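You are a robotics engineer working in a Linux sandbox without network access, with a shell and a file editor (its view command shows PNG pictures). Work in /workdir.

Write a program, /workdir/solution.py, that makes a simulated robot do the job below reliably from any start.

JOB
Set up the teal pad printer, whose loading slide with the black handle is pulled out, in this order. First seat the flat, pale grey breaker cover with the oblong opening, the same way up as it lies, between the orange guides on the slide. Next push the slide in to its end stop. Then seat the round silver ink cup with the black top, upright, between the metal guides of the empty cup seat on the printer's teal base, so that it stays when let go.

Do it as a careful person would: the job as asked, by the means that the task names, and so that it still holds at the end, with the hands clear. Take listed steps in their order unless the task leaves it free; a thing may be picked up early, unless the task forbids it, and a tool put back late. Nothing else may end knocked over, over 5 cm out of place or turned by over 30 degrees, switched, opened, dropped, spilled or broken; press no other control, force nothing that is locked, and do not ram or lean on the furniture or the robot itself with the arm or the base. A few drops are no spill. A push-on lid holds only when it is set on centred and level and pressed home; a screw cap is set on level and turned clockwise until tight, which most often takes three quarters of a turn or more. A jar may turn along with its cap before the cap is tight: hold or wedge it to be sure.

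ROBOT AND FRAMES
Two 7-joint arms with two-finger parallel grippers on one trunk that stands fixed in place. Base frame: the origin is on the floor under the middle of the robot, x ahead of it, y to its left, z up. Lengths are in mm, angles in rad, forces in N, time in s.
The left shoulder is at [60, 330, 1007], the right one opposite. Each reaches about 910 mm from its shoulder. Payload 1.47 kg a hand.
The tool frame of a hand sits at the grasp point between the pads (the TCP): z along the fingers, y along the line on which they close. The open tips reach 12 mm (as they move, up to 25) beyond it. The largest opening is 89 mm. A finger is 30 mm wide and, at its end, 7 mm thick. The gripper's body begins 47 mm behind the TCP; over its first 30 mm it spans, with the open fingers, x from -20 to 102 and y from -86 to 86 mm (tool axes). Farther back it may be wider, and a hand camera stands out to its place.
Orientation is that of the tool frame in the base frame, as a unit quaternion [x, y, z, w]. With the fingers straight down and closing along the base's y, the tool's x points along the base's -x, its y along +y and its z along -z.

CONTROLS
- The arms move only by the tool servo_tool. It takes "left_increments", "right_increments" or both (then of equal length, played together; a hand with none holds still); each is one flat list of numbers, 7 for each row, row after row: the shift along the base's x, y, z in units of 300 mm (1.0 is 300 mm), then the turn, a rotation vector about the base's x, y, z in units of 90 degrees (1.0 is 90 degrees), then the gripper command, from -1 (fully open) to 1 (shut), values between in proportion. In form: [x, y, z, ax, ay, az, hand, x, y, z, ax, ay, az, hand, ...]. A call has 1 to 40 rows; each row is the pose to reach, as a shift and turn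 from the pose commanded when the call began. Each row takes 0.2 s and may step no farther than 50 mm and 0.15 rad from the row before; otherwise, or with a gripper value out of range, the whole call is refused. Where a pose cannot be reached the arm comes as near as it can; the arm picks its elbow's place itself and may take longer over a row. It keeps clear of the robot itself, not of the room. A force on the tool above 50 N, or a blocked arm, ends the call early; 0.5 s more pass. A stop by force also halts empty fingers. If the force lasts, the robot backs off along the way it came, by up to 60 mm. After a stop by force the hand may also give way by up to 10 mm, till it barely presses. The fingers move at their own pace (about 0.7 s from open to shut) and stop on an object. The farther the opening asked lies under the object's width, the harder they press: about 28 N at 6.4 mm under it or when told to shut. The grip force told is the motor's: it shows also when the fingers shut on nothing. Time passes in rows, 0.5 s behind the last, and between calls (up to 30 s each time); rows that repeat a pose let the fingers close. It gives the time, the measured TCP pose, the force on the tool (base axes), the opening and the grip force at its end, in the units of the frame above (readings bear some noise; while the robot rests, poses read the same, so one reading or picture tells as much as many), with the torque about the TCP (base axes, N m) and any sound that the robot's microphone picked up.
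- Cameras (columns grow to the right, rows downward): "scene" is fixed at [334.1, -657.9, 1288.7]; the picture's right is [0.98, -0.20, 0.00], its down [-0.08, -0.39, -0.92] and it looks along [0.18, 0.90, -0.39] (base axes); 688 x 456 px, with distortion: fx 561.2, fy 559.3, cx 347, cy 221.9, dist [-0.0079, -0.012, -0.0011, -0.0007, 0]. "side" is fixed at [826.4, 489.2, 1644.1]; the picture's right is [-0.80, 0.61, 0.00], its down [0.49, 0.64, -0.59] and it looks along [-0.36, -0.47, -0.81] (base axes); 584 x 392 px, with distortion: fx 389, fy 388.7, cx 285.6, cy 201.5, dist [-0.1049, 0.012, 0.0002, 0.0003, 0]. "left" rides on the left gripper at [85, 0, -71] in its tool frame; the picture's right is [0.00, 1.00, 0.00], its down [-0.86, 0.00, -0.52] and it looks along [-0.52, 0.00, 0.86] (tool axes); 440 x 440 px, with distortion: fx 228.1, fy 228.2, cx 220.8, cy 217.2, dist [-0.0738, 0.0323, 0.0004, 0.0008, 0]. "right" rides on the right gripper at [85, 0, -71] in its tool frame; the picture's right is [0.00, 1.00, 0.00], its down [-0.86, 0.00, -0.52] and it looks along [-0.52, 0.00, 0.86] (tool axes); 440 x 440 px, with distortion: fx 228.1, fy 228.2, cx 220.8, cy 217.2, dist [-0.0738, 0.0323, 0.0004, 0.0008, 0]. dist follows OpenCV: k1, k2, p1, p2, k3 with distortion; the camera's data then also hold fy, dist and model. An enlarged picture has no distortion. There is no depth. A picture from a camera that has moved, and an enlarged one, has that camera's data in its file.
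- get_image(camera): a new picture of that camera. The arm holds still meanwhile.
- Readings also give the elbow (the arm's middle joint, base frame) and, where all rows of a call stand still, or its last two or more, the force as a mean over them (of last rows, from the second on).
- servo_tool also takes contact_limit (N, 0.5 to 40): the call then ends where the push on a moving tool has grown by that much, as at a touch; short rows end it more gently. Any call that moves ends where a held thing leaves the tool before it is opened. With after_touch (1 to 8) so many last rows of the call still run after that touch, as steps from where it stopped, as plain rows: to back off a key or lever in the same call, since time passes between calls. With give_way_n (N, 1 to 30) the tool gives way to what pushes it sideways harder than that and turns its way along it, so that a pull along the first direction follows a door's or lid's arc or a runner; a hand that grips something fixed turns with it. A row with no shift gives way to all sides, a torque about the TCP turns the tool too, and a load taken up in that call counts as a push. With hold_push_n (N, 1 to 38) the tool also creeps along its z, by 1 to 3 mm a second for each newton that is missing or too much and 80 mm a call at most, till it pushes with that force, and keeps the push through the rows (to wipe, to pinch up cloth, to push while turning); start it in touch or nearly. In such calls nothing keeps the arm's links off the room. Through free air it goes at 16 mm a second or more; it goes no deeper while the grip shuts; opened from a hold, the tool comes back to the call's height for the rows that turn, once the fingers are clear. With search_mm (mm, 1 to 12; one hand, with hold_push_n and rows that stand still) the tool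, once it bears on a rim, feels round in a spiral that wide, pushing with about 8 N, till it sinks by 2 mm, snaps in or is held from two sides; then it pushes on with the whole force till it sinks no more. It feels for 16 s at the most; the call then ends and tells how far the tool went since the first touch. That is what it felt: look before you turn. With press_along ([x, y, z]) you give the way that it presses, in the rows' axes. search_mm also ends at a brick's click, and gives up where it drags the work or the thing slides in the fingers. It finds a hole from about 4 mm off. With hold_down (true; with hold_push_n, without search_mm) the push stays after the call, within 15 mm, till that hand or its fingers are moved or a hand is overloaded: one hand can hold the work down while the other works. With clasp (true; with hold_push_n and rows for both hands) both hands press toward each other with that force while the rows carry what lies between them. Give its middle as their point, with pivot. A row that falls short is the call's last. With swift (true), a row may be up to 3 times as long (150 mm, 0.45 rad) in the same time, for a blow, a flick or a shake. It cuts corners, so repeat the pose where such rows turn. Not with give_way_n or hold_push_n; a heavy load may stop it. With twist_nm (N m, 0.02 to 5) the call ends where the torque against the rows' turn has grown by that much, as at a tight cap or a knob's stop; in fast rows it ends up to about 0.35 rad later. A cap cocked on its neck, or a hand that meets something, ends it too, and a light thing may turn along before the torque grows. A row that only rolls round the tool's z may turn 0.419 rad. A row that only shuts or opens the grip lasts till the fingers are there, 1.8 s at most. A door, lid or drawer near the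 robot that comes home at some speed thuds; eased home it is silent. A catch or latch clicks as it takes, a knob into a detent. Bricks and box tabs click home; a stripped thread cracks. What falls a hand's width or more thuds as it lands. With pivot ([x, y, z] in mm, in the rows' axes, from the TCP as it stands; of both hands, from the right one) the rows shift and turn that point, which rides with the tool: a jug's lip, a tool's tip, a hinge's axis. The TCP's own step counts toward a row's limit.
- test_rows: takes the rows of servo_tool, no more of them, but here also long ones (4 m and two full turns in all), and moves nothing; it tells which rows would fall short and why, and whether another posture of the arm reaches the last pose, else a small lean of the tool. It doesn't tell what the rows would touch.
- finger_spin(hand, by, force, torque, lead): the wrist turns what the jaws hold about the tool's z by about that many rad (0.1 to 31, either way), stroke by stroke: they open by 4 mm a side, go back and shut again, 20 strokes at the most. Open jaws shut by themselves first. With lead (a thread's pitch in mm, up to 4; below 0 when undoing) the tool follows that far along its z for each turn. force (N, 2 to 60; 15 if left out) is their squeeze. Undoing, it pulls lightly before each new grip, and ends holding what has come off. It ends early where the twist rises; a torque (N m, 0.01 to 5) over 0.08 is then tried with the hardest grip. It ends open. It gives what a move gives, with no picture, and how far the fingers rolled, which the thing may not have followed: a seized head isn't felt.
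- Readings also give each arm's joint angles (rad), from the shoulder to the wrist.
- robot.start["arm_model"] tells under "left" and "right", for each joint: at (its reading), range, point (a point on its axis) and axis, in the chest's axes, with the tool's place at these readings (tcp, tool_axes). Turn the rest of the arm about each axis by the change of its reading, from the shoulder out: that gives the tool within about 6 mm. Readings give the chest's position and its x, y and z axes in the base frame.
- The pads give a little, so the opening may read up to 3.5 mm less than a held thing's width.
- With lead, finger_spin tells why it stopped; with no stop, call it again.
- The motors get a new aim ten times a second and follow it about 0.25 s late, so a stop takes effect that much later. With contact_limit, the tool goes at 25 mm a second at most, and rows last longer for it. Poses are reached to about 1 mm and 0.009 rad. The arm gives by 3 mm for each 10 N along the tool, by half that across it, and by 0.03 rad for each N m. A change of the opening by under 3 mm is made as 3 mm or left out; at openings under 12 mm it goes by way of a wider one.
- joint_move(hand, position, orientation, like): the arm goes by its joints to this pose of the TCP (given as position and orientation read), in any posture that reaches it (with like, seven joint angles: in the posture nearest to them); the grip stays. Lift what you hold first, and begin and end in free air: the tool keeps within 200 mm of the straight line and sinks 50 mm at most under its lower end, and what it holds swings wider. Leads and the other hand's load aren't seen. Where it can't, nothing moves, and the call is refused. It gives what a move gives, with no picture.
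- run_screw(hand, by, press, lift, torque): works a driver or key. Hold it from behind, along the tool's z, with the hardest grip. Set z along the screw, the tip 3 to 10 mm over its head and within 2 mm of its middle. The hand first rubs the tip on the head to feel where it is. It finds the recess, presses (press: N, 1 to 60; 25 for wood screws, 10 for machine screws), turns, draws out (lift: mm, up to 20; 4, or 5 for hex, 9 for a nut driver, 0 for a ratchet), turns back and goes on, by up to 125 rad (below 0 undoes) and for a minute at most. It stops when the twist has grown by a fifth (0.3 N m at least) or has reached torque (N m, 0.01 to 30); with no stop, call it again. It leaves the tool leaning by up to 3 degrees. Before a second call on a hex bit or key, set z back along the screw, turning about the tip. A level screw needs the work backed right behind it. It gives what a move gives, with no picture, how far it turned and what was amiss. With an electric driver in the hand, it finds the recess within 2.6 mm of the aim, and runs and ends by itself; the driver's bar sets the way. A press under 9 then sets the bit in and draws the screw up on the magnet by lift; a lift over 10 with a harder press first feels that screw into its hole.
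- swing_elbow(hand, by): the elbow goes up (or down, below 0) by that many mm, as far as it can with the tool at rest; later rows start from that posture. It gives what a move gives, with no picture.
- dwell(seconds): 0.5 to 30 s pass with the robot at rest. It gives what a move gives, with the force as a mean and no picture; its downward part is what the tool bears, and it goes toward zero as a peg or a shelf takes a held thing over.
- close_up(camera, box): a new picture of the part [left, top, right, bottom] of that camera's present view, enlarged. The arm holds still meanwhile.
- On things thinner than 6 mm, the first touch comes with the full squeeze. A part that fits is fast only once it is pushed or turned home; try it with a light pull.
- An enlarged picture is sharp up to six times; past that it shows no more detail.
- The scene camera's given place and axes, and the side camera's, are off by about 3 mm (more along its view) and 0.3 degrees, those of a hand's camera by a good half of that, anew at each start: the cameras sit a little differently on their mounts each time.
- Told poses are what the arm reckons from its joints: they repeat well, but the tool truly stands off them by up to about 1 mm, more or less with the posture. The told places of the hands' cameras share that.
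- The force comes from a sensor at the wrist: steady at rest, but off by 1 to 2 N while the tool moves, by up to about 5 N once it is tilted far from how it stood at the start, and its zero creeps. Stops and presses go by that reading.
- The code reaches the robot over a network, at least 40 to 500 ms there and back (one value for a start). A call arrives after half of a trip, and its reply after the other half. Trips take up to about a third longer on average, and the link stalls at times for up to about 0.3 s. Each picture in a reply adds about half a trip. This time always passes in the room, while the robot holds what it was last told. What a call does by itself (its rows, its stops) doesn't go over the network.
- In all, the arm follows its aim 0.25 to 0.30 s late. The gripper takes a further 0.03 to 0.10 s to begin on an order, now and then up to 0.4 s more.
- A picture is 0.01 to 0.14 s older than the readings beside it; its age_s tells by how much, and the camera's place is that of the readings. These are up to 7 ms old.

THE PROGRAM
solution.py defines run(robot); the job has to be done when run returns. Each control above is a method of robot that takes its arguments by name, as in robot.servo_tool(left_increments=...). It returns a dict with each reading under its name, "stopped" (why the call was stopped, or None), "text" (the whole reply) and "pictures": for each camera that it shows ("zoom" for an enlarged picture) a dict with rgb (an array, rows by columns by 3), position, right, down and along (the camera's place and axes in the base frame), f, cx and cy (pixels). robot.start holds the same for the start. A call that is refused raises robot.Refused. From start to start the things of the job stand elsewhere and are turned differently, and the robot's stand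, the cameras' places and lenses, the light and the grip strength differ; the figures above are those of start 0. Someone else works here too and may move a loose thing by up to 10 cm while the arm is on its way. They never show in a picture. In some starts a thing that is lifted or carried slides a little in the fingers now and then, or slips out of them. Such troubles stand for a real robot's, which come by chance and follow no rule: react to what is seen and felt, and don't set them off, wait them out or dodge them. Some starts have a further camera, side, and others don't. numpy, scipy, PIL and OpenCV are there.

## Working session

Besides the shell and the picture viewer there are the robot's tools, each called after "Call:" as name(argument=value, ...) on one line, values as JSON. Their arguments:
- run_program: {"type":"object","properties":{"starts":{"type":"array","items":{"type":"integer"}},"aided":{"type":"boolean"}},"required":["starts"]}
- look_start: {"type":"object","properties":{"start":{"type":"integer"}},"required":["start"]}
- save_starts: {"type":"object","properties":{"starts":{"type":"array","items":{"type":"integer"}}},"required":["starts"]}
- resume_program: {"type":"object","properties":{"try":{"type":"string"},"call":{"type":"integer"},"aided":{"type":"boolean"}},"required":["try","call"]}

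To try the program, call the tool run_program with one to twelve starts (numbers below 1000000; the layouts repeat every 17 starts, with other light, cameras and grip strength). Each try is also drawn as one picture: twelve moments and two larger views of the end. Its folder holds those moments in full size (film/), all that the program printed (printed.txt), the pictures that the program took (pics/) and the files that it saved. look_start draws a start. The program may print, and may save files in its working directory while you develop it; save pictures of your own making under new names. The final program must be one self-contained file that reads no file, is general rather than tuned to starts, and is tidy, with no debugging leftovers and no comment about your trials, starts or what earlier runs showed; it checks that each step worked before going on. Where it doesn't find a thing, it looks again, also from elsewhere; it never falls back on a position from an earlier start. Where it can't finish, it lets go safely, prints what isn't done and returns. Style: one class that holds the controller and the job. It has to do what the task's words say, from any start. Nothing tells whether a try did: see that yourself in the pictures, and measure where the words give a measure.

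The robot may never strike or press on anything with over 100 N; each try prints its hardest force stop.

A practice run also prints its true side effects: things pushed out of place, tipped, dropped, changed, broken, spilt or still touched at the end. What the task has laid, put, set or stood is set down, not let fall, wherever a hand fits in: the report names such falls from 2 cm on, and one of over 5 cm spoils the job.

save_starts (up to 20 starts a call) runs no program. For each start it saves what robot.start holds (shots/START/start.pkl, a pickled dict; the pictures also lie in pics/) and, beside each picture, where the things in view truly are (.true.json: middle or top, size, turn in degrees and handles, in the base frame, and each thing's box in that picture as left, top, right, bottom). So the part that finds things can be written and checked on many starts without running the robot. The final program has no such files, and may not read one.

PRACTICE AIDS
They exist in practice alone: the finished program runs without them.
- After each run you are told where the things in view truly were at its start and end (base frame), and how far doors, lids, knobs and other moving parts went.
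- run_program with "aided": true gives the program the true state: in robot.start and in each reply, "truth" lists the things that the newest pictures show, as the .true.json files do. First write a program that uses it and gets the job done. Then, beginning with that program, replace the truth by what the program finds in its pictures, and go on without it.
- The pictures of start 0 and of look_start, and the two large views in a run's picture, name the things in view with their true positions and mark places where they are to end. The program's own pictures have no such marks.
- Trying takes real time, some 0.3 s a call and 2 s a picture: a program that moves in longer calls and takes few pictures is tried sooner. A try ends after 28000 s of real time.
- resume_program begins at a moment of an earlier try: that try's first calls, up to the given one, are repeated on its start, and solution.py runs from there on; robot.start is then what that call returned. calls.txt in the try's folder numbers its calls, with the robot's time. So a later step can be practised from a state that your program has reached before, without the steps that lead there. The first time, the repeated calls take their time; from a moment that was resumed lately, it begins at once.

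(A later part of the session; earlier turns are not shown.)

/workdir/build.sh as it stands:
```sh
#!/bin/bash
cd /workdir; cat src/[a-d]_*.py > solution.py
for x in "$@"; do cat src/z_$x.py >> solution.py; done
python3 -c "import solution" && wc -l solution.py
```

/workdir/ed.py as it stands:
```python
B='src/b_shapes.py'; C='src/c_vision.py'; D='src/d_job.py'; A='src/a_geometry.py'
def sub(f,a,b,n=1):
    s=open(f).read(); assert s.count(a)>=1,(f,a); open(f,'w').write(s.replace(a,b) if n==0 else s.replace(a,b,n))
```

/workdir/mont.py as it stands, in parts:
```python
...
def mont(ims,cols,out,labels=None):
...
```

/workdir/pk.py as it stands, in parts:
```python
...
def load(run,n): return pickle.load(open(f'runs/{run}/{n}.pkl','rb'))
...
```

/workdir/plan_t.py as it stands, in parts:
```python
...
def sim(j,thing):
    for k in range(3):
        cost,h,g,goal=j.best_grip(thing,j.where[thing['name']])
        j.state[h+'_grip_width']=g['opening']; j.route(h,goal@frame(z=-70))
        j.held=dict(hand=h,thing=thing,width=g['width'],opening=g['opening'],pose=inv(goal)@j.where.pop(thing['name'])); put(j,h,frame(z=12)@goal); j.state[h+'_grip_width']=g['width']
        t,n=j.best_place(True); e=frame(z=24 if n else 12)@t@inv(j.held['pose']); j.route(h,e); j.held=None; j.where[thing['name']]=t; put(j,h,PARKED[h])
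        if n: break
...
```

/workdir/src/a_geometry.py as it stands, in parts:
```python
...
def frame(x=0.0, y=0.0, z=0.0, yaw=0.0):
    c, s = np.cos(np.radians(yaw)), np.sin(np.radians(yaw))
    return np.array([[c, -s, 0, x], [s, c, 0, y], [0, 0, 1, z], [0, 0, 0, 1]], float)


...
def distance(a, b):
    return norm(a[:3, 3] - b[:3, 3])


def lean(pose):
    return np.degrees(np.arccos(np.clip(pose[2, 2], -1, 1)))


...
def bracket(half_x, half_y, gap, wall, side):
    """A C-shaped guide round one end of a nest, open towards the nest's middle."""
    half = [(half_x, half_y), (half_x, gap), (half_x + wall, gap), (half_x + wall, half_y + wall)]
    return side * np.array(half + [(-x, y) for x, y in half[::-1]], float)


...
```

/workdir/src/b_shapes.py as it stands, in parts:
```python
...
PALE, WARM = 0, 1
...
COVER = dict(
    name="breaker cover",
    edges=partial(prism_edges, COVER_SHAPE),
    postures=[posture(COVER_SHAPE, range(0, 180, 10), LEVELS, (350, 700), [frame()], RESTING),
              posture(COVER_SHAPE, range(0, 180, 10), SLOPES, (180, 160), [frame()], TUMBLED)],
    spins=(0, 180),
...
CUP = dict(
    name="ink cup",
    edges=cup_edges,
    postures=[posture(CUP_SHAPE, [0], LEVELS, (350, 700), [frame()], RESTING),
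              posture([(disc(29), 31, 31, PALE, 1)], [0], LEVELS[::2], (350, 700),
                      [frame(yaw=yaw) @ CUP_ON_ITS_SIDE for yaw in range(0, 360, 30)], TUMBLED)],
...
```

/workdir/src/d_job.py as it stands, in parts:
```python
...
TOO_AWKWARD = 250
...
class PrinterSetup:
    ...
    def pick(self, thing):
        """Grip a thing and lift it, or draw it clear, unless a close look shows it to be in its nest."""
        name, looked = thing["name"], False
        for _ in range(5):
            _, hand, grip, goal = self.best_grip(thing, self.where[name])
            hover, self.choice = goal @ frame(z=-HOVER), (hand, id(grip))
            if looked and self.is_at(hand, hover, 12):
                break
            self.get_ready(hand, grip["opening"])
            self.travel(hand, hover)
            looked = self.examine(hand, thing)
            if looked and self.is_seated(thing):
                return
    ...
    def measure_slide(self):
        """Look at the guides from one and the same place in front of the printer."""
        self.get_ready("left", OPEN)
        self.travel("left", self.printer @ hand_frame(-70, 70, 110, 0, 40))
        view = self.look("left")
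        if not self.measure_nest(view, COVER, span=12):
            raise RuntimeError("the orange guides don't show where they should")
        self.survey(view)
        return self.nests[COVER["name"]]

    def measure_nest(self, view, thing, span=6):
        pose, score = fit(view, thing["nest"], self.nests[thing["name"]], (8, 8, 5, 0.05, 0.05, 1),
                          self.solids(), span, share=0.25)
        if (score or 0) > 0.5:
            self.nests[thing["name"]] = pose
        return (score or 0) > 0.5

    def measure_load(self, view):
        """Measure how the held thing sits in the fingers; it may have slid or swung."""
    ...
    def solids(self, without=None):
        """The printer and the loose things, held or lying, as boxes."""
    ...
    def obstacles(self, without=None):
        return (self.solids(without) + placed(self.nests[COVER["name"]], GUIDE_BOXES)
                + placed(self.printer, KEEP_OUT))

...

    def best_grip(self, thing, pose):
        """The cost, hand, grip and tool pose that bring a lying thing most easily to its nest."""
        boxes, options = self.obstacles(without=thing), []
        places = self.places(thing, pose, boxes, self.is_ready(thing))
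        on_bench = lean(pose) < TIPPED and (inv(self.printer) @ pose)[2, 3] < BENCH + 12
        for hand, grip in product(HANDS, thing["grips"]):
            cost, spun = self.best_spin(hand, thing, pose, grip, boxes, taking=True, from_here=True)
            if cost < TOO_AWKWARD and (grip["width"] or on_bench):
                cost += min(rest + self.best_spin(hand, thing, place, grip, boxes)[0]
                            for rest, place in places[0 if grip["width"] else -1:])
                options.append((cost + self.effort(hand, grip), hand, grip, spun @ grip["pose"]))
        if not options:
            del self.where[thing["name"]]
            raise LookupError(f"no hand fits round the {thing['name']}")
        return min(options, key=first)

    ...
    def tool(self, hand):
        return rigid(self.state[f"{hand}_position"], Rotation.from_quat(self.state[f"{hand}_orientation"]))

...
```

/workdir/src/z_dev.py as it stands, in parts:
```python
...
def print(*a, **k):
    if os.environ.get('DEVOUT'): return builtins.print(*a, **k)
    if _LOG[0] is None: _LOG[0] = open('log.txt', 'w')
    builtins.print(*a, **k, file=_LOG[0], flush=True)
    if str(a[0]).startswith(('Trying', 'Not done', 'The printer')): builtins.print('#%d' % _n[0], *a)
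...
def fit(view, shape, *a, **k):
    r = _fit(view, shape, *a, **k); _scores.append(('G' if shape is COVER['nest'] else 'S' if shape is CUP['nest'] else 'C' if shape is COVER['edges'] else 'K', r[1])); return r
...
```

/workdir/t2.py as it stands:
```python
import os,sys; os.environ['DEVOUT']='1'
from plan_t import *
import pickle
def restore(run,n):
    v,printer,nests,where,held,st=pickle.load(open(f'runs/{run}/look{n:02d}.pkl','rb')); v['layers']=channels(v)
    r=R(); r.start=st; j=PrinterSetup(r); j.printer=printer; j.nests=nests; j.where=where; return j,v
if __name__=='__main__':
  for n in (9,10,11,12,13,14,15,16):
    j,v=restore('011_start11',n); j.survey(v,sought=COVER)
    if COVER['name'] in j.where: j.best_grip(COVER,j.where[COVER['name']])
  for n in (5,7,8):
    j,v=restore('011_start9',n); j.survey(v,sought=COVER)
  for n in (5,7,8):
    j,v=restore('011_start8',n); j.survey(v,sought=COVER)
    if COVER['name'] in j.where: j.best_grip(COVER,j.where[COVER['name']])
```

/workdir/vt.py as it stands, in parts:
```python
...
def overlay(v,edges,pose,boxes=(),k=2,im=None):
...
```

Call:
resume_program(try="011_start8", call=14)

```text
start 8: the program ran to its end; ended at 391 s after 135 calls; force stops 0; side effects: none; picture: runs/018_start8/film.png
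truly, at the start (base frame, mm): blank breaker cover middle [562.0, -128.0, 830.0], turned -4.0 degrees; pad printer fixture top [640.0, -6.0, 876.0], turned -90.0 degrees; pad printer loading slide middle [605.0, -6.0, 872.0], slid to 130.0 (shut 0.0, open 130.0); ink cup middle [575.0, 229.0, 848.0], turned -112.0 degrees; ink cup seat top [780.0, 200.0, 870.0], turned -90.0 degrees; pad printer power switch middle [675.0, -146.0, 905.0], turned to 0.0 degrees (shut 0.0, open 90.0); pad printer print button middle [681.0, -234.0, 905.0], slid to -0.0 (shut 0.0, open 2.0); pad printer printing pad middle [770.0, 30.0, 1000.0], slid to -0.0 (shut 0.0, open 70.0); thirty-two amp unmarked breaker handle middle [741.0, 357.0, 893.0], turned to -18.0 degrees (shut -18.0, open 18.0)
truly, at the end (base frame, mm): blank breaker cover middle [771.0, -5.0, 886.0], turned 0.0 degrees; pad printer fixture top [770.0, -6.0, 876.0], turned -90.0 degrees; pad printer loading slide middle [735.0, -6.0, 872.0], slid to -0.0 (shut 0.0, open 130.0); ink cup middle [781.0, 201.0, 898.0], turned -116.0 degrees; ink cup seat top [780.0, 200.0, 870.0], turned -90.0 degrees; lens cloth middle [554.0, 498.0, 821.0], its own corners [[476.0, 561.0, 824.0], [491.0, 424.0, 821.0], [628.0, 436.0, 824.0], [613.0, 573.0, 821.0]], 100% lying open; pad printer print button middle [681.0, -234.0, 905.0], slid to -0.0 (shut 0.0, open 2.0); pad printer power switch middle [675.0, -146.0, 905.0], turned to 0.0 degrees (shut 0.0, open 90.0); thirty-two amp unmarked breaker handle middle [741.0, 357.0, 893.0], turned to -18.0 degrees (shut -18.0, open 18.0); hundred twenty-five amp unmarked breaker handle middle [741.0, 467.0, 893.0], turned to -18.0 degrees (shut -18.0, open 18.0)
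truly, parts that move: pad printer loading slide slides from 0 (shut) to 130 (open) mm: 130 at the start, -0 to 130 on the way, -0 at the end; pad printer power switch turns from 0 (shut) to 90 (open) degrees: 0 at the start, 0 to 0 on the way, 0 at the end; pad printer print button slides from 0 (shut) to 2 (open) mm: -0 at the start, -0 to -0 on the way, -0 at the end; pad printer printing pad slides from 0 (shut) to 70 (open) mm: -0 at the start, -0 to -0 on the way, -0 at the end; thirty-two amp unmarked breaker handle turns from -18 (shut) to 18 (open) degrees: -18 at the start, -18 to -18 on the way, -18 at the end; hundred twenty-five amp unmarked breaker handle turns from -18 (shut) to 18 (open) degrees: -18 at the start, -18 to -18 on the way, -18 at the end
#23 Trying to seat the breaker cover: the breaker cover is nowhere to be seen
#38 Trying to seat the breaker cover: no hand fits round the breaker cover
#61 Trying to seat the breaker cover: the breaker cover is nowhere to be seen
#135 The printer is set up.
```

```bash
cd /workdir && sed -n '/#23 /,/#38 /p;/#61 /,/#100 /p' runs/018_start8/log.txt | cut -c1-175 | grep -v "^route" | sed 's/  */ /g'
```

```text
 #23 look 8 left
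nest True ( 754.1 -6.8 872.1 | 0.2) G[83]
survey [('ink cup', '( 574.8 227.9 816.2 | -0.0)', 0.2)] unknown: ['breaker cover'] C[- - - 7 - 20 14 11] K[99] 1.1s
Trying to seat the breaker cover: the breaker cover is nowhere to be seen
 #24 look 9 left
survey [('ink cup', '( 574.7 227.8 816.1 | -0.0)', 0.3)] unknown: ['breaker cover'] C[- | 45 31 30 29 26 25] K[100] 2.4s
 #25 look 10 right
survey [('breaker cover', '( 610.0 -58.1 821.0 | -1.7)', 0.1)] unknown: [] C[97 82 31 - 7 23 22 21] K[-] 1.1s
 #26 112.1s l n11 ( 379.8 360.1 1129.8 | f -0.0 t 24.7) err 0.3 0.005 w88.9 F [0.2, -0.3, -1.0] J [2.4, 0.9, -2.8, 2.4, 0.5, 1.3, -0.5] e1220 
 #27 114.0s r n3 ( 379.8 -360.4 1129.8 | f 0.3 t 25.0) err 0.0 0.000 w0.0 F [0.6, -0.5, -0.4] J [0.0, -0.9, -0.1, 2.4, -0.0, 1.2, -0.1] e1233 
 #28 119.5s r n18 ( 623.3 -6.9 938.3 | f 89.7 t 0.1) err 0.4 0.009 w0.0 F [0.2, -0.2, -0.2] J [0.5, 0.7, 0.1, 1.2, -0.0, 1.3, -1.0] e1204 
 #29 122.3s r n11 ( 671.0 -7.2 937.9 | f 90.7 t 0.3) err 0.2 0.010 7 w0.0 F [0.4, -0.1, -0.4] J [0.5, 0.9, 0.1, 0.7, -0.1, 1.5, -1.1] e1141 
 #30 124.6s r n8 ( 671.8 -6.8 902.7 | f 90.2 t 0.3) err 0.9 0.004 5 w0.0 F [0.3, -0.2, -0.2] J [0.5, 0.9, 0.1, 0.8, -0.1, 1.4, -1.1] e1141 
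 #31 133.0s r n39 ( 557.8 -8.1 903.0 | f 90.2 t 0.3) err 0.8 0.005 8 w0.0 F [1.5, -0.3, -0.5] J [0.5, 0.5, 0.1, 1.6, -0.1, 1.1, -1.0] e1245 
 #32 135.0s r n10 ( 544.9 -7.4 903.3 | f 90.0 t 0.5) err 13.7 0.010 8 w0.0 F [2.3, 0.0, -0.9] J [0.5, 0.4, 0.1, 1.7, -0.1, 1.0, -0.9] e1251 stopped in row 7 (right hand)
 #33 136.5s r n4 ( 556.7 -7.6 903.7 | f 89.8 t 0.2) err 0.5 0.012 w0.0 F [0.3, 0.2, -0.2] J [0.5, 0.5, 0.1, 1.6, -0.1, 1.1, -1.0] e1245 
 #34 138.2s r n5 ( 556.5 -7.1 948.6 | f 90.0 t 0.2) err 0.5 0.003 w0.0 F [0.2, -0.2, -0.9] J [0.5, 0.4, 0.1, 1.5, -0.0, 1.2, -1.0] e1251 
 #35 142.5s r n18 ( 380.1 -360.5 1129.7 | f 0.0 t 25.0) err 0.6 0.001 w0.0 F [0.5, -0.1, -0.5] J [-0.0, -0.9, -0.1, 2.4, -0.0, 1.2, -0.1] e1234 
 #36 joint_move left [380.5, 360.0, 1130.2] [-0.0, -0.9, -0.1, 2.4, -0.0, 1.2, -0.1] [-131.1, 330.0, 1235.0] None
 #37 150.2s l n11 ( 569.3 62.5 981.3 | f 0.0 t 40.0) err 1.0 0.002 w88.9 F [0.1, -0.5, -1.3] J [-0.4, 0.1, 1.0, 2.2, -1.0, 0.5, 1.3] e1297 
 #38 look 11 left
 #61 look 19 left
nest True ( 754.1 -6.4 872.1 | -0.0) G[85]
survey [('ink cup', '( 574.3 228.8 815.4 | 0.0)', 0.8)] unknown: ['breaker cover'] C[- - - 5 - 17 0 11] K[100] 1.0s
Trying to seat the breaker cover: the breaker cover is nowhere to be seen
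 #62 look 20 left
survey [('ink cup', '( 574.3 228.9 815.3 | 0.0)', 0.8)] unknown: ['breaker cover'] C[- | 30 29 25 24 23 23] K[100] 2.3s
 #63 look 21 right
survey [('breaker cover', '( 610.0 -57.9 820.3 | -1.8)', 0.4)] unknown: [] C[95 76 26 - 23 7 23 19] K[-] 1.0s
grip 807 left ( -11.4 -6.0 40.3 | f -0.0 t 55.0) ( 598.4 -63.5 860.6 | f -1.8 t 55.0) 0.5s
 #64 216.8s l n3 ( 569.7 63.1 981.5 | f 0.4 t 40.2) err 0.6 0.007 w0.0 F [0.8, -0.3, -1.2] J [0.8, 0.0, -0.3, 2.2, -0.8, 0.4, 1.2] e1298 
 #65 218.7s l n5 ( 540.7 -61.8 900.3 | f -2.0 t 55.0) err 0.6 0.007 w0.0 F [1.1, 0.0, -1.6] J [1.1, 0.4, -0.3, 2.0, -1.5, 0.5, 2.1] e1264 
 #66 look 22 left
survey [('breaker cover', '( 606.6 -60.8 816.8 | -1.9)', 0.2)] unknown: [] C[99] K[-] 0.0s
grip 687 left ( -11.4 -6.0 40.3 | f -0.0 t 55.0) ( 595.0 -66.4 857.1 | f -1.9 t 55.0) 0.5s
 #67 220.5s l n2 ( 538.3 -64.3 897.3 | f -1.8 t 54.8) err 0.6 0.004 w0.0 F [1.0, -0.3, -1.6] J [1.1, 0.4, -0.3, 2.0, -1.5, 0.5, 2.1] e1263 
 #68 224.6s l n17 ( 594.7 -66.3 872.1 | f -1.8 t 54.8) err 0.3 0.004 4 w0.0 F [0.6, -0.4, -1.6] J [1.0, 0.5, -0.3, 1.9, -1.5, 0.4, 2.1] e1234 
 #69 227.2s l n14 ( 595.6 -66.6 858.9 | f -1.7 t 55.1) err 11.8 0.004 4 w0.0 F [2.0, 0.0, -0.9] J [1.0, 0.6, -0.4, 1.8, -1.6, 0.4, 2.2] e1227 stopped in row 10 (left hand)
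 #70 235.4s l n39 ( 525.4 -190.7 861.1 | f -2.1 t 55.0) err 5.9 0.006 10 w0.0 F [2.1, -1.3, 1.0] J [1.2, 0.7, -0.2, 1.6, -1.3, 0.7, 2.0] e1202 stopped in row 38 (left hand)
 #71 236.9s l n4 ( 527.1 -187.4 875.0 | f -1.7 t 55.0) err 3.9 0.006 w0.0 F [1.0, -0.4, -1.7] J [1.1, 0.7, -0.2, 1.6, -1.3, 0.7, 2.0] e1208 
 #72 239.3s l n9 ( 469.7 -185.5 914.8 | f -1.7 t 55.0) err 0.3 0.000 w0.0 F [1.2, -0.4, -1.5] J [1.2, 0.5, -0.2, 1.8, -1.3, 0.8, 2.0] e1241 
 #73 look 23 left
survey [('breaker cover', '( 539.5 -183.3 817.0 | -6.1)', 0.3)] unknown: [] C[99] K[-] 0.0s
 #74 243.5s l n16 ( 379.8 360.3 1130.0 | f -0.1 t 25.2) err 0.4 0.004 w0.0 F [0.6, -0.4, -1.1] J [0.9, -1.1, -0.5, 2.4, -0.7, 1.5, 0.6] e1171 
 #75 245.3s r n3 ( 379.9 -360.0 1129.6 | f 0.1 t 25.0) err 0.1 0.000 w0.0 F [0.6, 0.0, -0.6] J [-0.0, -0.9, -0.1, 2.4, -0.0, 1.2, -0.1] e1235 
 #76 250.8s r n18 ( 622.8 -6.6 937.9 | f 89.8 t 0.3) err 0.4 0.006 w0.0 F [0.1, 0.0, -0.3] J [0.5, 0.7, 0.1, 1.2, -0.1, 1.3, -1.0] e1203 
 #77 253.7s r n11 ( 670.8 -7.0 938.5 | f 90.2 t 0.1) err 0.9 0.004 7 w0.0 F [0.1, 0.1, -0.4] J [0.4, 0.9, 0.1, 0.7, -0.1, 1.5, -1.1] e1140 
 #78 256.1s r n9 ( 671.6 -5.8 903.3 | f 89.7 t 0.1) err 0.7 0.005 5 w0.0 F [0.3, -0.1, -0.6] J [0.4, 0.9, 0.1, 0.9, -0.1, 1.4, -1.1] e1142 
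 #79 264.6s r n39 ( 557.8 -5.7 902.9 | f 90.2 t 0.5) err 0.6 0.009 8 w0.0 F [0.8, 0.1, -0.6] J [0.5, 0.5, 0.1, 1.6, -0.1, 1.1, -1.0] e1243 
 #80 266.7s r n10 ( 545.1 -5.9 903.0 | f 90.0 t 0.4) err 13.9 0.006 8 w0.0 F [2.1, -0.1, -0.5] J [0.5, 0.4, 0.1, 1.7, -0.1, 1.1, -0.9] e1250 stopped in row 7 (right hand
 #81 268.1s r n4 ( 556.5 -6.1 902.6 | f 90.0 t 0.4) err 0.7 0.000 w0.0 F [0.3, 0.1, -0.5] J [0.5, 0.5, 0.1, 1.6, -0.1, 1.1, -0.9] e1244 
 #82 269.9s r n5 ( 556.2 -6.3 947.7 | f 90.0 t 0.4) err 0.4 0.000 w0.0 F [0.2, 0.1, -0.5] J [0.5, 0.4, 0.1, 1.5, -0.1, 1.2, -0.9] e1250 
 #83 274.2s r n18 ( 380.2 -359.3 1129.9 | f -0.1 t 25.0) err 0.7 0.005 w0.0 F [0.6, -0.3, -0.9] J [-0.1, -0.9, -0.0, 2.4, 0.0, 1.2, -0.1] e1234 
 #84 276.1s l n3 ( 379.9 359.9 1130.0 | f -0.1 t 25.2) err 0.1 0.000 w88.9 F [0.3, -0.1, -1.0] J [0.9, -1.1, -0.5, 2.4, -0.7, 1.5, 0.6] e1172 
 #85 279.0s l n11 ( 569.7 62.8 980.7 | f 0.3 t 39.8) err 1.0 0.007 w88.9 F [0.5, 0.1, -1.2] J [1.2, 0.1, -0.7, 2.2, -0.8, 0.4, 1.2] e1296 
 #86 look 24 left
nest True ( 640.5 -6.9 871.7 | 0.1) G[79]
survey [('breaker cover', '( 539.5 -182.3 817.8 | -6.1)', 0.9), ('ink cup', '( 574.7 228.0 815.9 | 0.0)', 0.3)] unknown: [] C[83] K[97] 0.0s
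grip 54 right ( -0.0 -4.6 24.4 | f 90.0 t 15.0) ( 539.0 -186.8 842.2 | f 83.9 t 15.0) 1.3s
 #87 283.4s l n11 ( 380.4 360.2 1131.3 | f -0.6 t 25.3) err 1.4 0.012 w88.9 F [0.5, -0.3, -1.1] J [1.0, -1.1, -0.5, 2.4, -0.7, 1.5, 0.6] e1170 
 #88 285.3s r n3 ( 380.9 -359.6 1130.1 | f 0.0 t 25.0) err 0.1 0.000 w88.9 F [0.7, 0.4, -0.5] J [-0.1, -0.9, -0.0, 2.4, 0.0, 1.2, -0.1] e1234 
 #89 289.0s r n15 ( 536.5 -204.1 909.4 | f 84.1 t 15.1) err 1.0 0.004 w88.9 F [0.6, 0.3, -0.3] J [0.5, 0.1, -0.3, 2.1, 0.4, 0.9, -1.5] e1292 
 #90 look 25 right
survey [('breaker cover', '( 538.5 -178.6 822.4 | -6.3)', 0.4)] unknown: [] C[100] K[-] 0.0s
grip 42 right ( -0.0 -4.6 24.4 | f 90.0 t 15.0) ( 538.0 -183.1 846.7 | f 83.7 t 15.0) 1.2s
 #91 291.5s r n2 ( 536.2 -201.9 914.8 | f 83.4 t 15.1) err 1.0 0.005 w88.9 F [0.4, 0.0, -0.4] J [0.5, 0.1, -0.3, 2.1, 0.4, 0.9, -1.5] e1294 
 #92 296.0s r n19 ( 538.2 -182.6 846.5 | f 83.4 t 15.0) err 0.6 0.004 4 w88.9 F [0.2, 0.2, -0.4] J [0.5, 0.2, -0.3, 2.2, 0.5, 0.7, -1.6] e1281 
 #93 look 26 right
survey [('breaker cover', '( 538.7 -178.8 821.9 | -6.3)', 0.3)] unknown: [] C[100] K[-] 0.0s
 #94 297.6s r n3 ( 538.2 -182.9 847.2 | f 83.8 t 15.1) err 0.8 0.007 w75.2 F [0.6, 0.4, -0.4] J [0.5, 0.2, -0.3, 2.2, 0.5, 0.7, -1.6] e1281 
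 #95 299.3s r n5 ( 537.7 -182.9 858.7 | f 83.8 t 15.1) err 0.7 0.000 10 w75.2 F [0.3, 0.3, -1.5] J [0.5, 0.2, -0.3, 2.2, 0.5, 0.8, -1.6] e1284 
place ( 640.5 -6.9 871.7 | 0.1) True 0.3s
 #96 302.9s r n5 ( 538.0 -183.4 936.6 | f 89.5 t 15.0) err 0.7 0.006 w75.2 F [0.3, 0.2, -1.2] J [0.5, 0.1, -0.3, 2.1, 0.3, 1.0, -1.6] e1294 
 #97 305.4s r n9 ( 592.7 -40.2 935.9 | f 90.0 t 15.0) err 0.8 0.003 w75.2 F [0.2, -0.1, -1.1] J [0.6, 0.4, -0.2, 1.6, 0.4, 1.0, -1.4] e1255 
 #98 308.5s r n12 ( 639.4 -40.7 920.3 | f 90.0 t 15.0) err 0.9 0.003 7 w75.2 F [0.2, -0.1, -1.2] J [0.5, 0.6, -0.2, 1.4, 0.4, 1.1, -1.4] e1224 
 #99 look 27 right
load ( 639.3 -36.7 895.6 | -0.2) in tool [-2.5 -0.1 24.9] C[89 | 90 90 90 90 90 90]
nest False ( 640.5 -6.9 871.7 | 0.1) G[18]
place ( 640.5 -6.9 871.7 | 0.1) True 0.3s
 #100 311.9s r n7 ( 641.4 -11.0 920.2 | f 90.1 t 14.7) err 0.8 0.006 7 w75.2 F [0.0, -0.5, -1.6] J [0.6, 0.6, -0.2, 1.3, 0.4, 1.1, -1.3] e1212 
```

```bash
cd /workdir && cat > t6.py <<'E'
from t2 import *
import glob,vt
ims=[]
for f in sorted(glob.glob('runs/01[0-9]*/look*.pkl')):
    run,n=f.split('/')[1],int(f[-6:-4])
    v,printer,nests,where,held,st=pickle.load(open(f,'rb'))
    if held and held['thing']=='breaker cover' and not (run=='012_start8' and 14<n<24):
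        j,v=restore(run,n); j.held=dict(held,thing=COVER)
        if distance(j.tool(held['hand']),nests['breaker cover'])<100:
            so=sys.stdout; sys.stdout=open('/dev/null','w'); j.measure_load(v); sys.stdout=so
            p,s=fit(v,COVER['nest'],j.nests[COVER['name']],(8,8,5,.05,.05,1),j.solids(),6,share=.25)
            print(run,n,held['hand'],round(180-lean(j.tool(held['hand']))),(inv(printer)@j.tool(held['hand']))[:3,3].round(),vt.fmt(p)[:36],s)
            if len(ims)<6 and (s or 0)<.65: ims.append(vt.overlay(v,COVER['nest'],p,j.solids(),k=2)[:500])
vt.mont(ims,2,'v/a.png')
E
python3 t6.py
```

```text
010_start2 7 right 15 [  1. -34.  48.] ( 640.4   -6.6  878.1 | yaw    0.1 l 0.5675675675675675
010_start3 9 right 15 [ -0. -34.  49.] ( 638.5   45.4  876.5 | yaw    0.0 l 0.581081081081081
010_start4 11 left 30 [-0. 40. 50.] ( 689.9   94.2  876.7 | yaw    0.1 l 0.8235294117647058
010_start5 7 right 15 [  0. -35.  49.] ( 641.1   44.7  873.7 | yaw   -0.1 l 0.6533333333333333
010_start6 7 right 15 [ -0. -35.  49.] ( 639.9   44.7  879.3 | yaw   -0.0 l 0.6533333333333333
010_start6 8 right 17 [ -2. -36.  59.] ( 640.1   44.7  879.4 | yaw   -0.0 l 0.5945945945945946
010_start7 5 right 15 [  1. -35.  49.] ( 641.7   -6.2  876.0 | yaw   -0.0 l 0.5675675675675675
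011_start10 25 right 15 [  1. -35.  48.] ( 640.7   96.3  880.5 | yaw    0.1 l 0.581081081081081
011_start9 15 right 15 [  0. -35.  49.] ( 640.9   46.6  875.9 | yaw    0.0 l 0.581081081081081
012_start11 9 right 15 [  1. -35.  49.] ( 638.7   -4.1  877.6 | yaw   -0.1 l 0.5675675675675675
012_start12 5 right 15 [  0. -35.  49.] ( 641.2   43.0  874.1 | yaw   -0.2 l 0.5945945945945946
012_start13 5 right 15 [  2. -34.  49.] ( 640.8   94.1  875.6 | yaw   -0.2 l 0.625
012_start13 10 right 15 [  2. -32.  50.] ( 640.9   94.5  875.1 | yaw   -0.2 l 0.5945945945945946
012_start14 8 left 15 [ -0. -34.  47.] ( 639.7   92.5  875.3 | yaw   -0.3 l 0.6081081081081081
012_start15 5 right 15 [  0. -35.  48.] ( 641.2   94.7  876.2 | yaw    0.1 l 0.5675675675675675
012_start16 5 right 15 [ -0. -35.  48.] ( 640.3   -4.7  874.3 | yaw    0.1 l 0.581081081081081
012_start7 6 right 15 [  1. -35.  48.] ( 642.2   -5.9  875.9 | yaw    0.0 l 0.56
012_start8 14 right 0 [  0. -46.  45.] ( 640.2   -6.7  871.7 | yaw    0.1 l 0.0
012_start8 28 right 15 [ 0. 25. 48.] ( 639.8   -8.9  875.9 | yaw   -0.0 l 0.8163265306122449
012_start8 29 right 14 [ 3. 23. 65.] ( 639.4   -9.1  876.1 | yaw   -0.1 l 0.8727272727272727
018_start8 27 right 15 [ -1. -34.  49.] ( 639.6  -10.1  877.9 | yaw    0.1 l 0.1891891891891892
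018_start8 28 right 15 [ 1. -4. 49.] ( 639.9   -1.5  877.9 | yaw    0.1 l 0.8666666666666667
```

View /workdir/v/a.png

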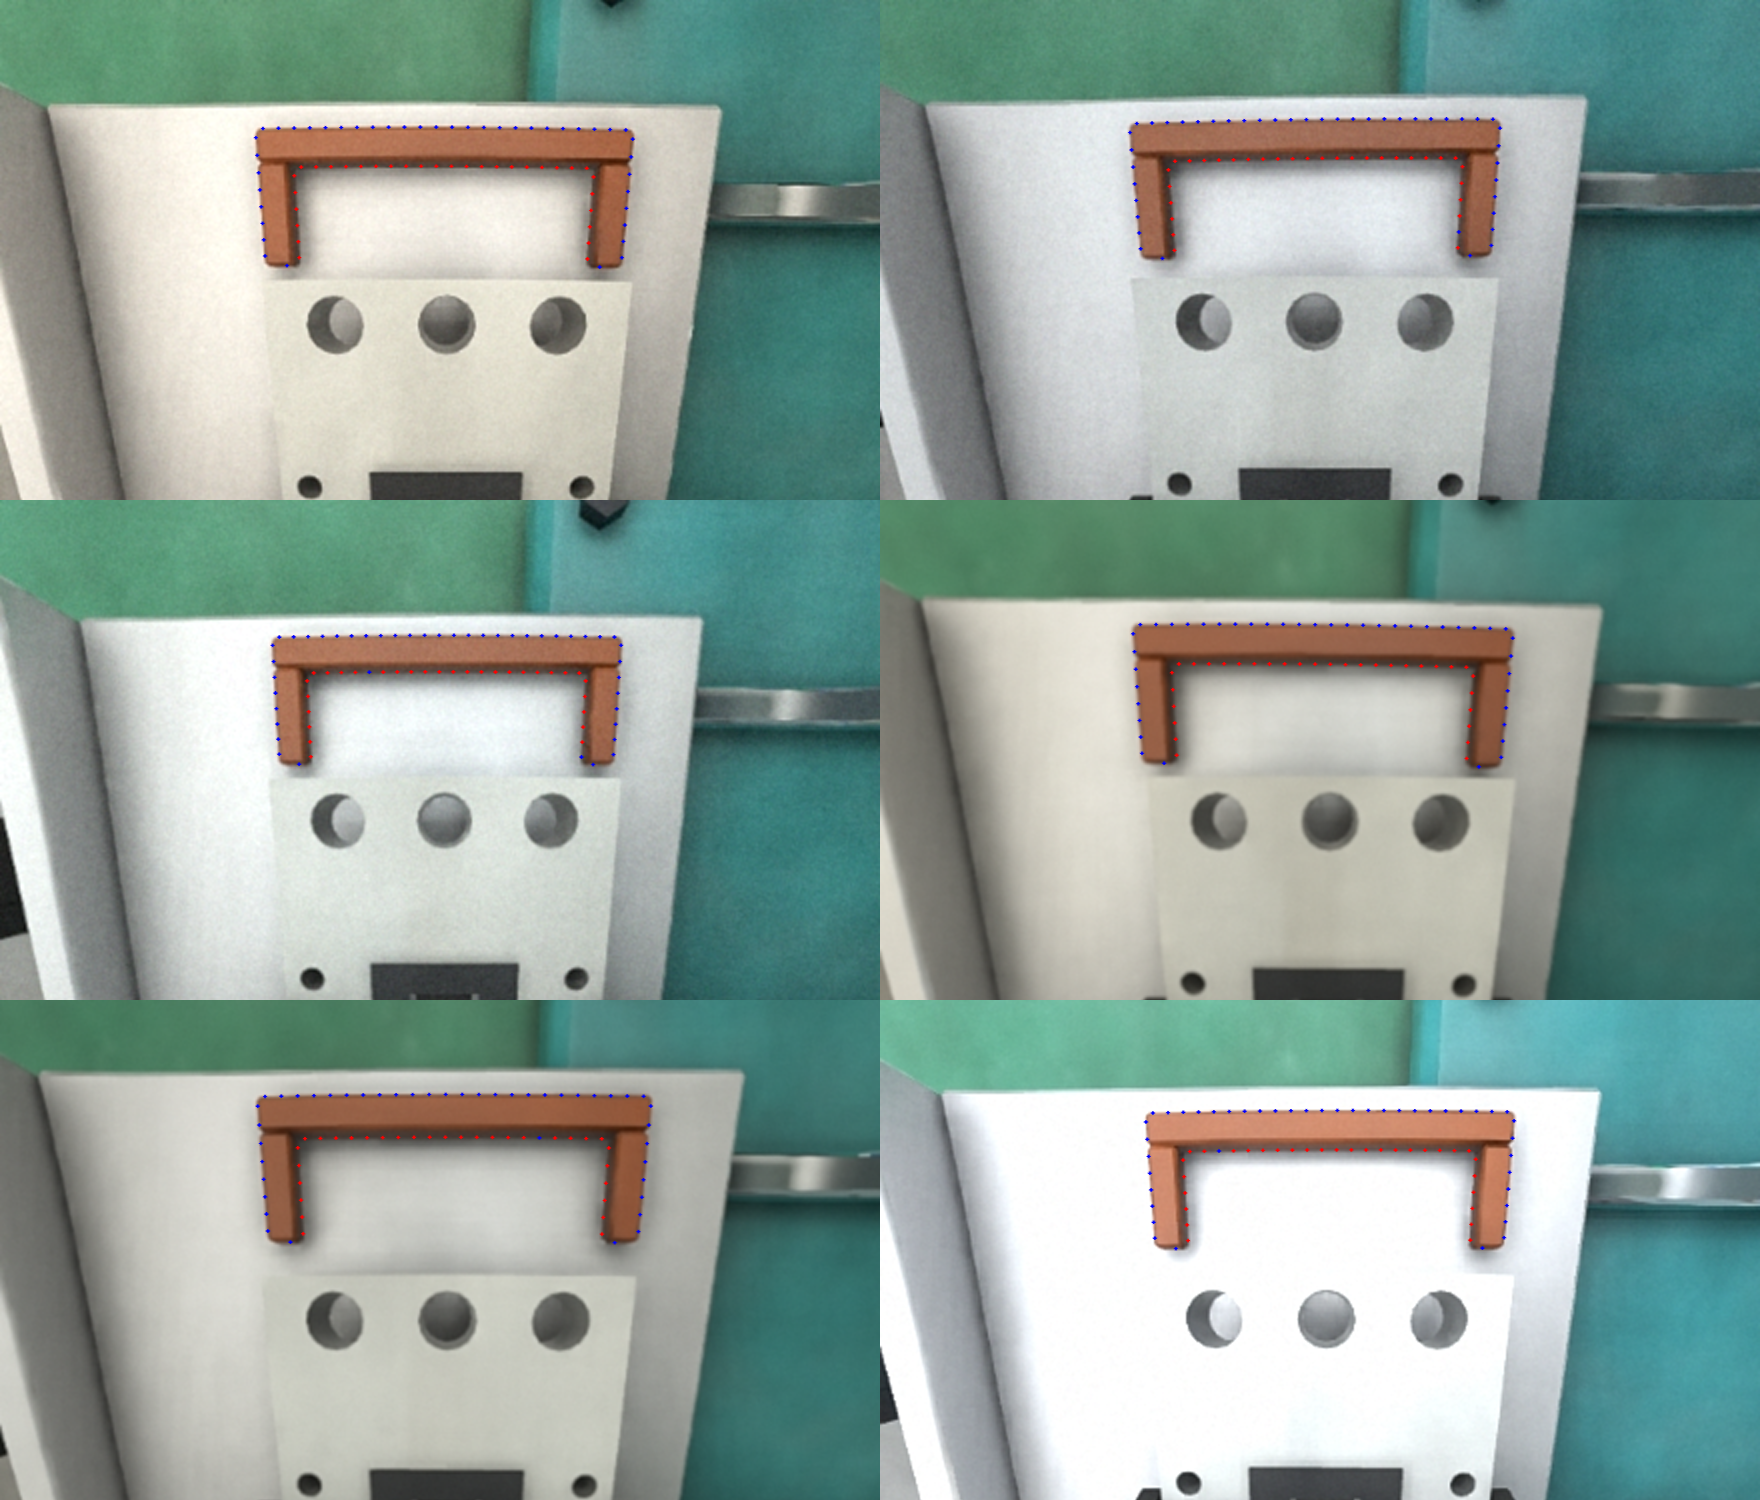

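```bash
cd /workdir && cat > t6.py <<'E'
from t2 import *
import glob,vt,solution,collections
res=collections.defaultdict(list)
for f in sorted(glob.glob('runs/01[0-9]*/look*.pkl')):
    run,n=f.split('/')[1],int(f[-6:-4])
    v,printer,nests,where,held,st=pickle.load(open(f,'rb'))
    if printer is None or 'breaker cover' not in nests: continue
    j,v=restore(run,n)
    if held and held['thing']!='breaker cover': continue
    if held: j.held=dict(held,thing=COVER)
    if distance(frame(*v['position']),nests['breaker cover'])>(200 if held else 300): continue
    g=j.nests[COVER['name']]
    out=[]
    for b in (1.3,5,7.8):
        e=partial(prism_edges,[(bracket(40.8,68.3,42.7,7.4,side),b,7.8,WARM,1) for side in (1,-1)])
        out.append(fit(v,e,g,(8,8,5,.05,.05,1),j.solids(),10,share=.25))
    if max(s or 0 for p,s in out)>.5:
        kind='held' if held else 'near' if distance(frame(*v['position']),g)<170 else 'far'
        res[kind].append([[s or 0,*(p-out[0][0])[:3,3]] for p,s in out])
for k,r in res.items():
    r=np.array(r); print(k,len(r)); print(' min',r[:,:,0].min(0).round(2),'mean',r[:,:,0].mean(0).round(2),'shift',r[:,1:,1:].mean(0).round(1).tolist(),'sd',r[:,1:,1:].std(0).round(1).tolist())
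E
python3 t6.py
```

```text
far 112
 min [0.54 0.38 0.41] mean [0.83 0.81 0.81] shift [[-0.3, 0.2, 0.0], [-0.7, 0.3, 0.0]] sd [[1.0, 1.2, 1.1], [1.7, 2.0, 1.3]]
held 21
 min [0.57 0.75 0.86] mean [0.63 0.94 0.98] shift [[-0.0, 0.0, 0.2], [0.0, -0.1, -0.1]] sd [[0.1, 0.1, 0.1], [0.1, 0.1, 0.1]]
near 21
 min [0.57 0.57 0.68] mean [0.9  0.92 0.94] shift [[0.0, -0.2, -0.1], [-0.4, -0.1, 0.7]] sd [[0.9, 0.4, 1.9], [1.0, 0.3, 1.5]]
```

```bash
cd /workdir && cat > t4.py <<'E'
from t2 import *
import glob
rng=np.random.default_rng(0); res={6:[],10:[]}
for f in sorted(glob.glob('runs/01[0-9]*/look*.pkl')):
    run,n=f.split('/')[1],int(f[-6:-4])
    v,printer,nests,where,held,st=pickle.load(open(f,'rb'))
    if held and held['thing']=='ink cup':
        j,v=restore(run,n); j.held=dict(held,thing=CUP)
        if distance(j.tool(held['hand']),nests['ink cup'])<100:
            p0,s0=fit(v,CUP['nest'],nests['ink cup'],(8,8,5,.05,.05,1),j.solids(),6,share=.25)
            for k in range(8):
                g=frame(*rng.uniform(-7,7,3))@p0
                for sp in res:
                    p,s=fit(v,CUP['nest'],g,(8,8,5,.05,.05,1),j.solids(),sp,share=.25); res[sp].append((s or 0,np.hypot(*(p-p0)[:2,3])))
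for sp,r in res.items():
    r=np.array(r); ok=r[:,0]>.5; print(sp,len(r),'accepted',ok.mean(),'accepted&wrong',(ok&(r[:,1]>1.5)).mean(),r[ok&(r[:,1]>1.5)].round(2).tolist()[:12], 'min good',r[r[:,1]<1,0].min())
E
python3 t4.py
```

```text
6 232 accepted 0.9741379310344828 accepted&wrong 0.017241379310344827 [[0.65, 8.17], [0.64, 8.22], [0.54, 8.38], [0.59, 8.18]] min good 0.5152129817444219
10 232 accepted 1.0 accepted&wrong 0.0 [] min good 0.5152129817444219
```

```bash
cd /workdir && python3 - <<'E'
from ed import *
sub(D,'self.measure_nest(view, COVER, span=12)','self.measure_nest(view, COVER)')
sub(D,'def measure_nest(self, view, thing, span=6):','def measure_nest(self, view, thing):')
sub(D,'self.solids(), span, share=0.25)','self.solids(), span=11, share=0.25)')
sub(D,'self.best_grip(thing, self.where[name])','self.best_grip(thing, looked)')
sub(D,'''    def best_grip(self, thing, pose):
        """The cost, hand, grip and tool pose that bring a lying thing most easily to its nest."""
        boxes, options = self.obstacles(without=thing), []
''','''    def best_grip(self, thing, looked):
        """The cost, hand, grip and tool pose that bring a lying thing most easily to its nest.

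        Till the hand has looked closely, a grip that seems too tight may yet do.
        """
        pose, boxes, options = self.where[thing["name"]], self.obstacles(without=thing), []
''')
sub(D,'if cost < TOO_AWKWARD and','if cost < TOO_AWKWARD * (1 if looked else 2) and')
sub('plan_t.py',"j.best_grip(thing,j.where[thing['name']])","j.best_grip(thing,True)")
E
./build.sh dev drop
```

```text
1162 solution.py
```

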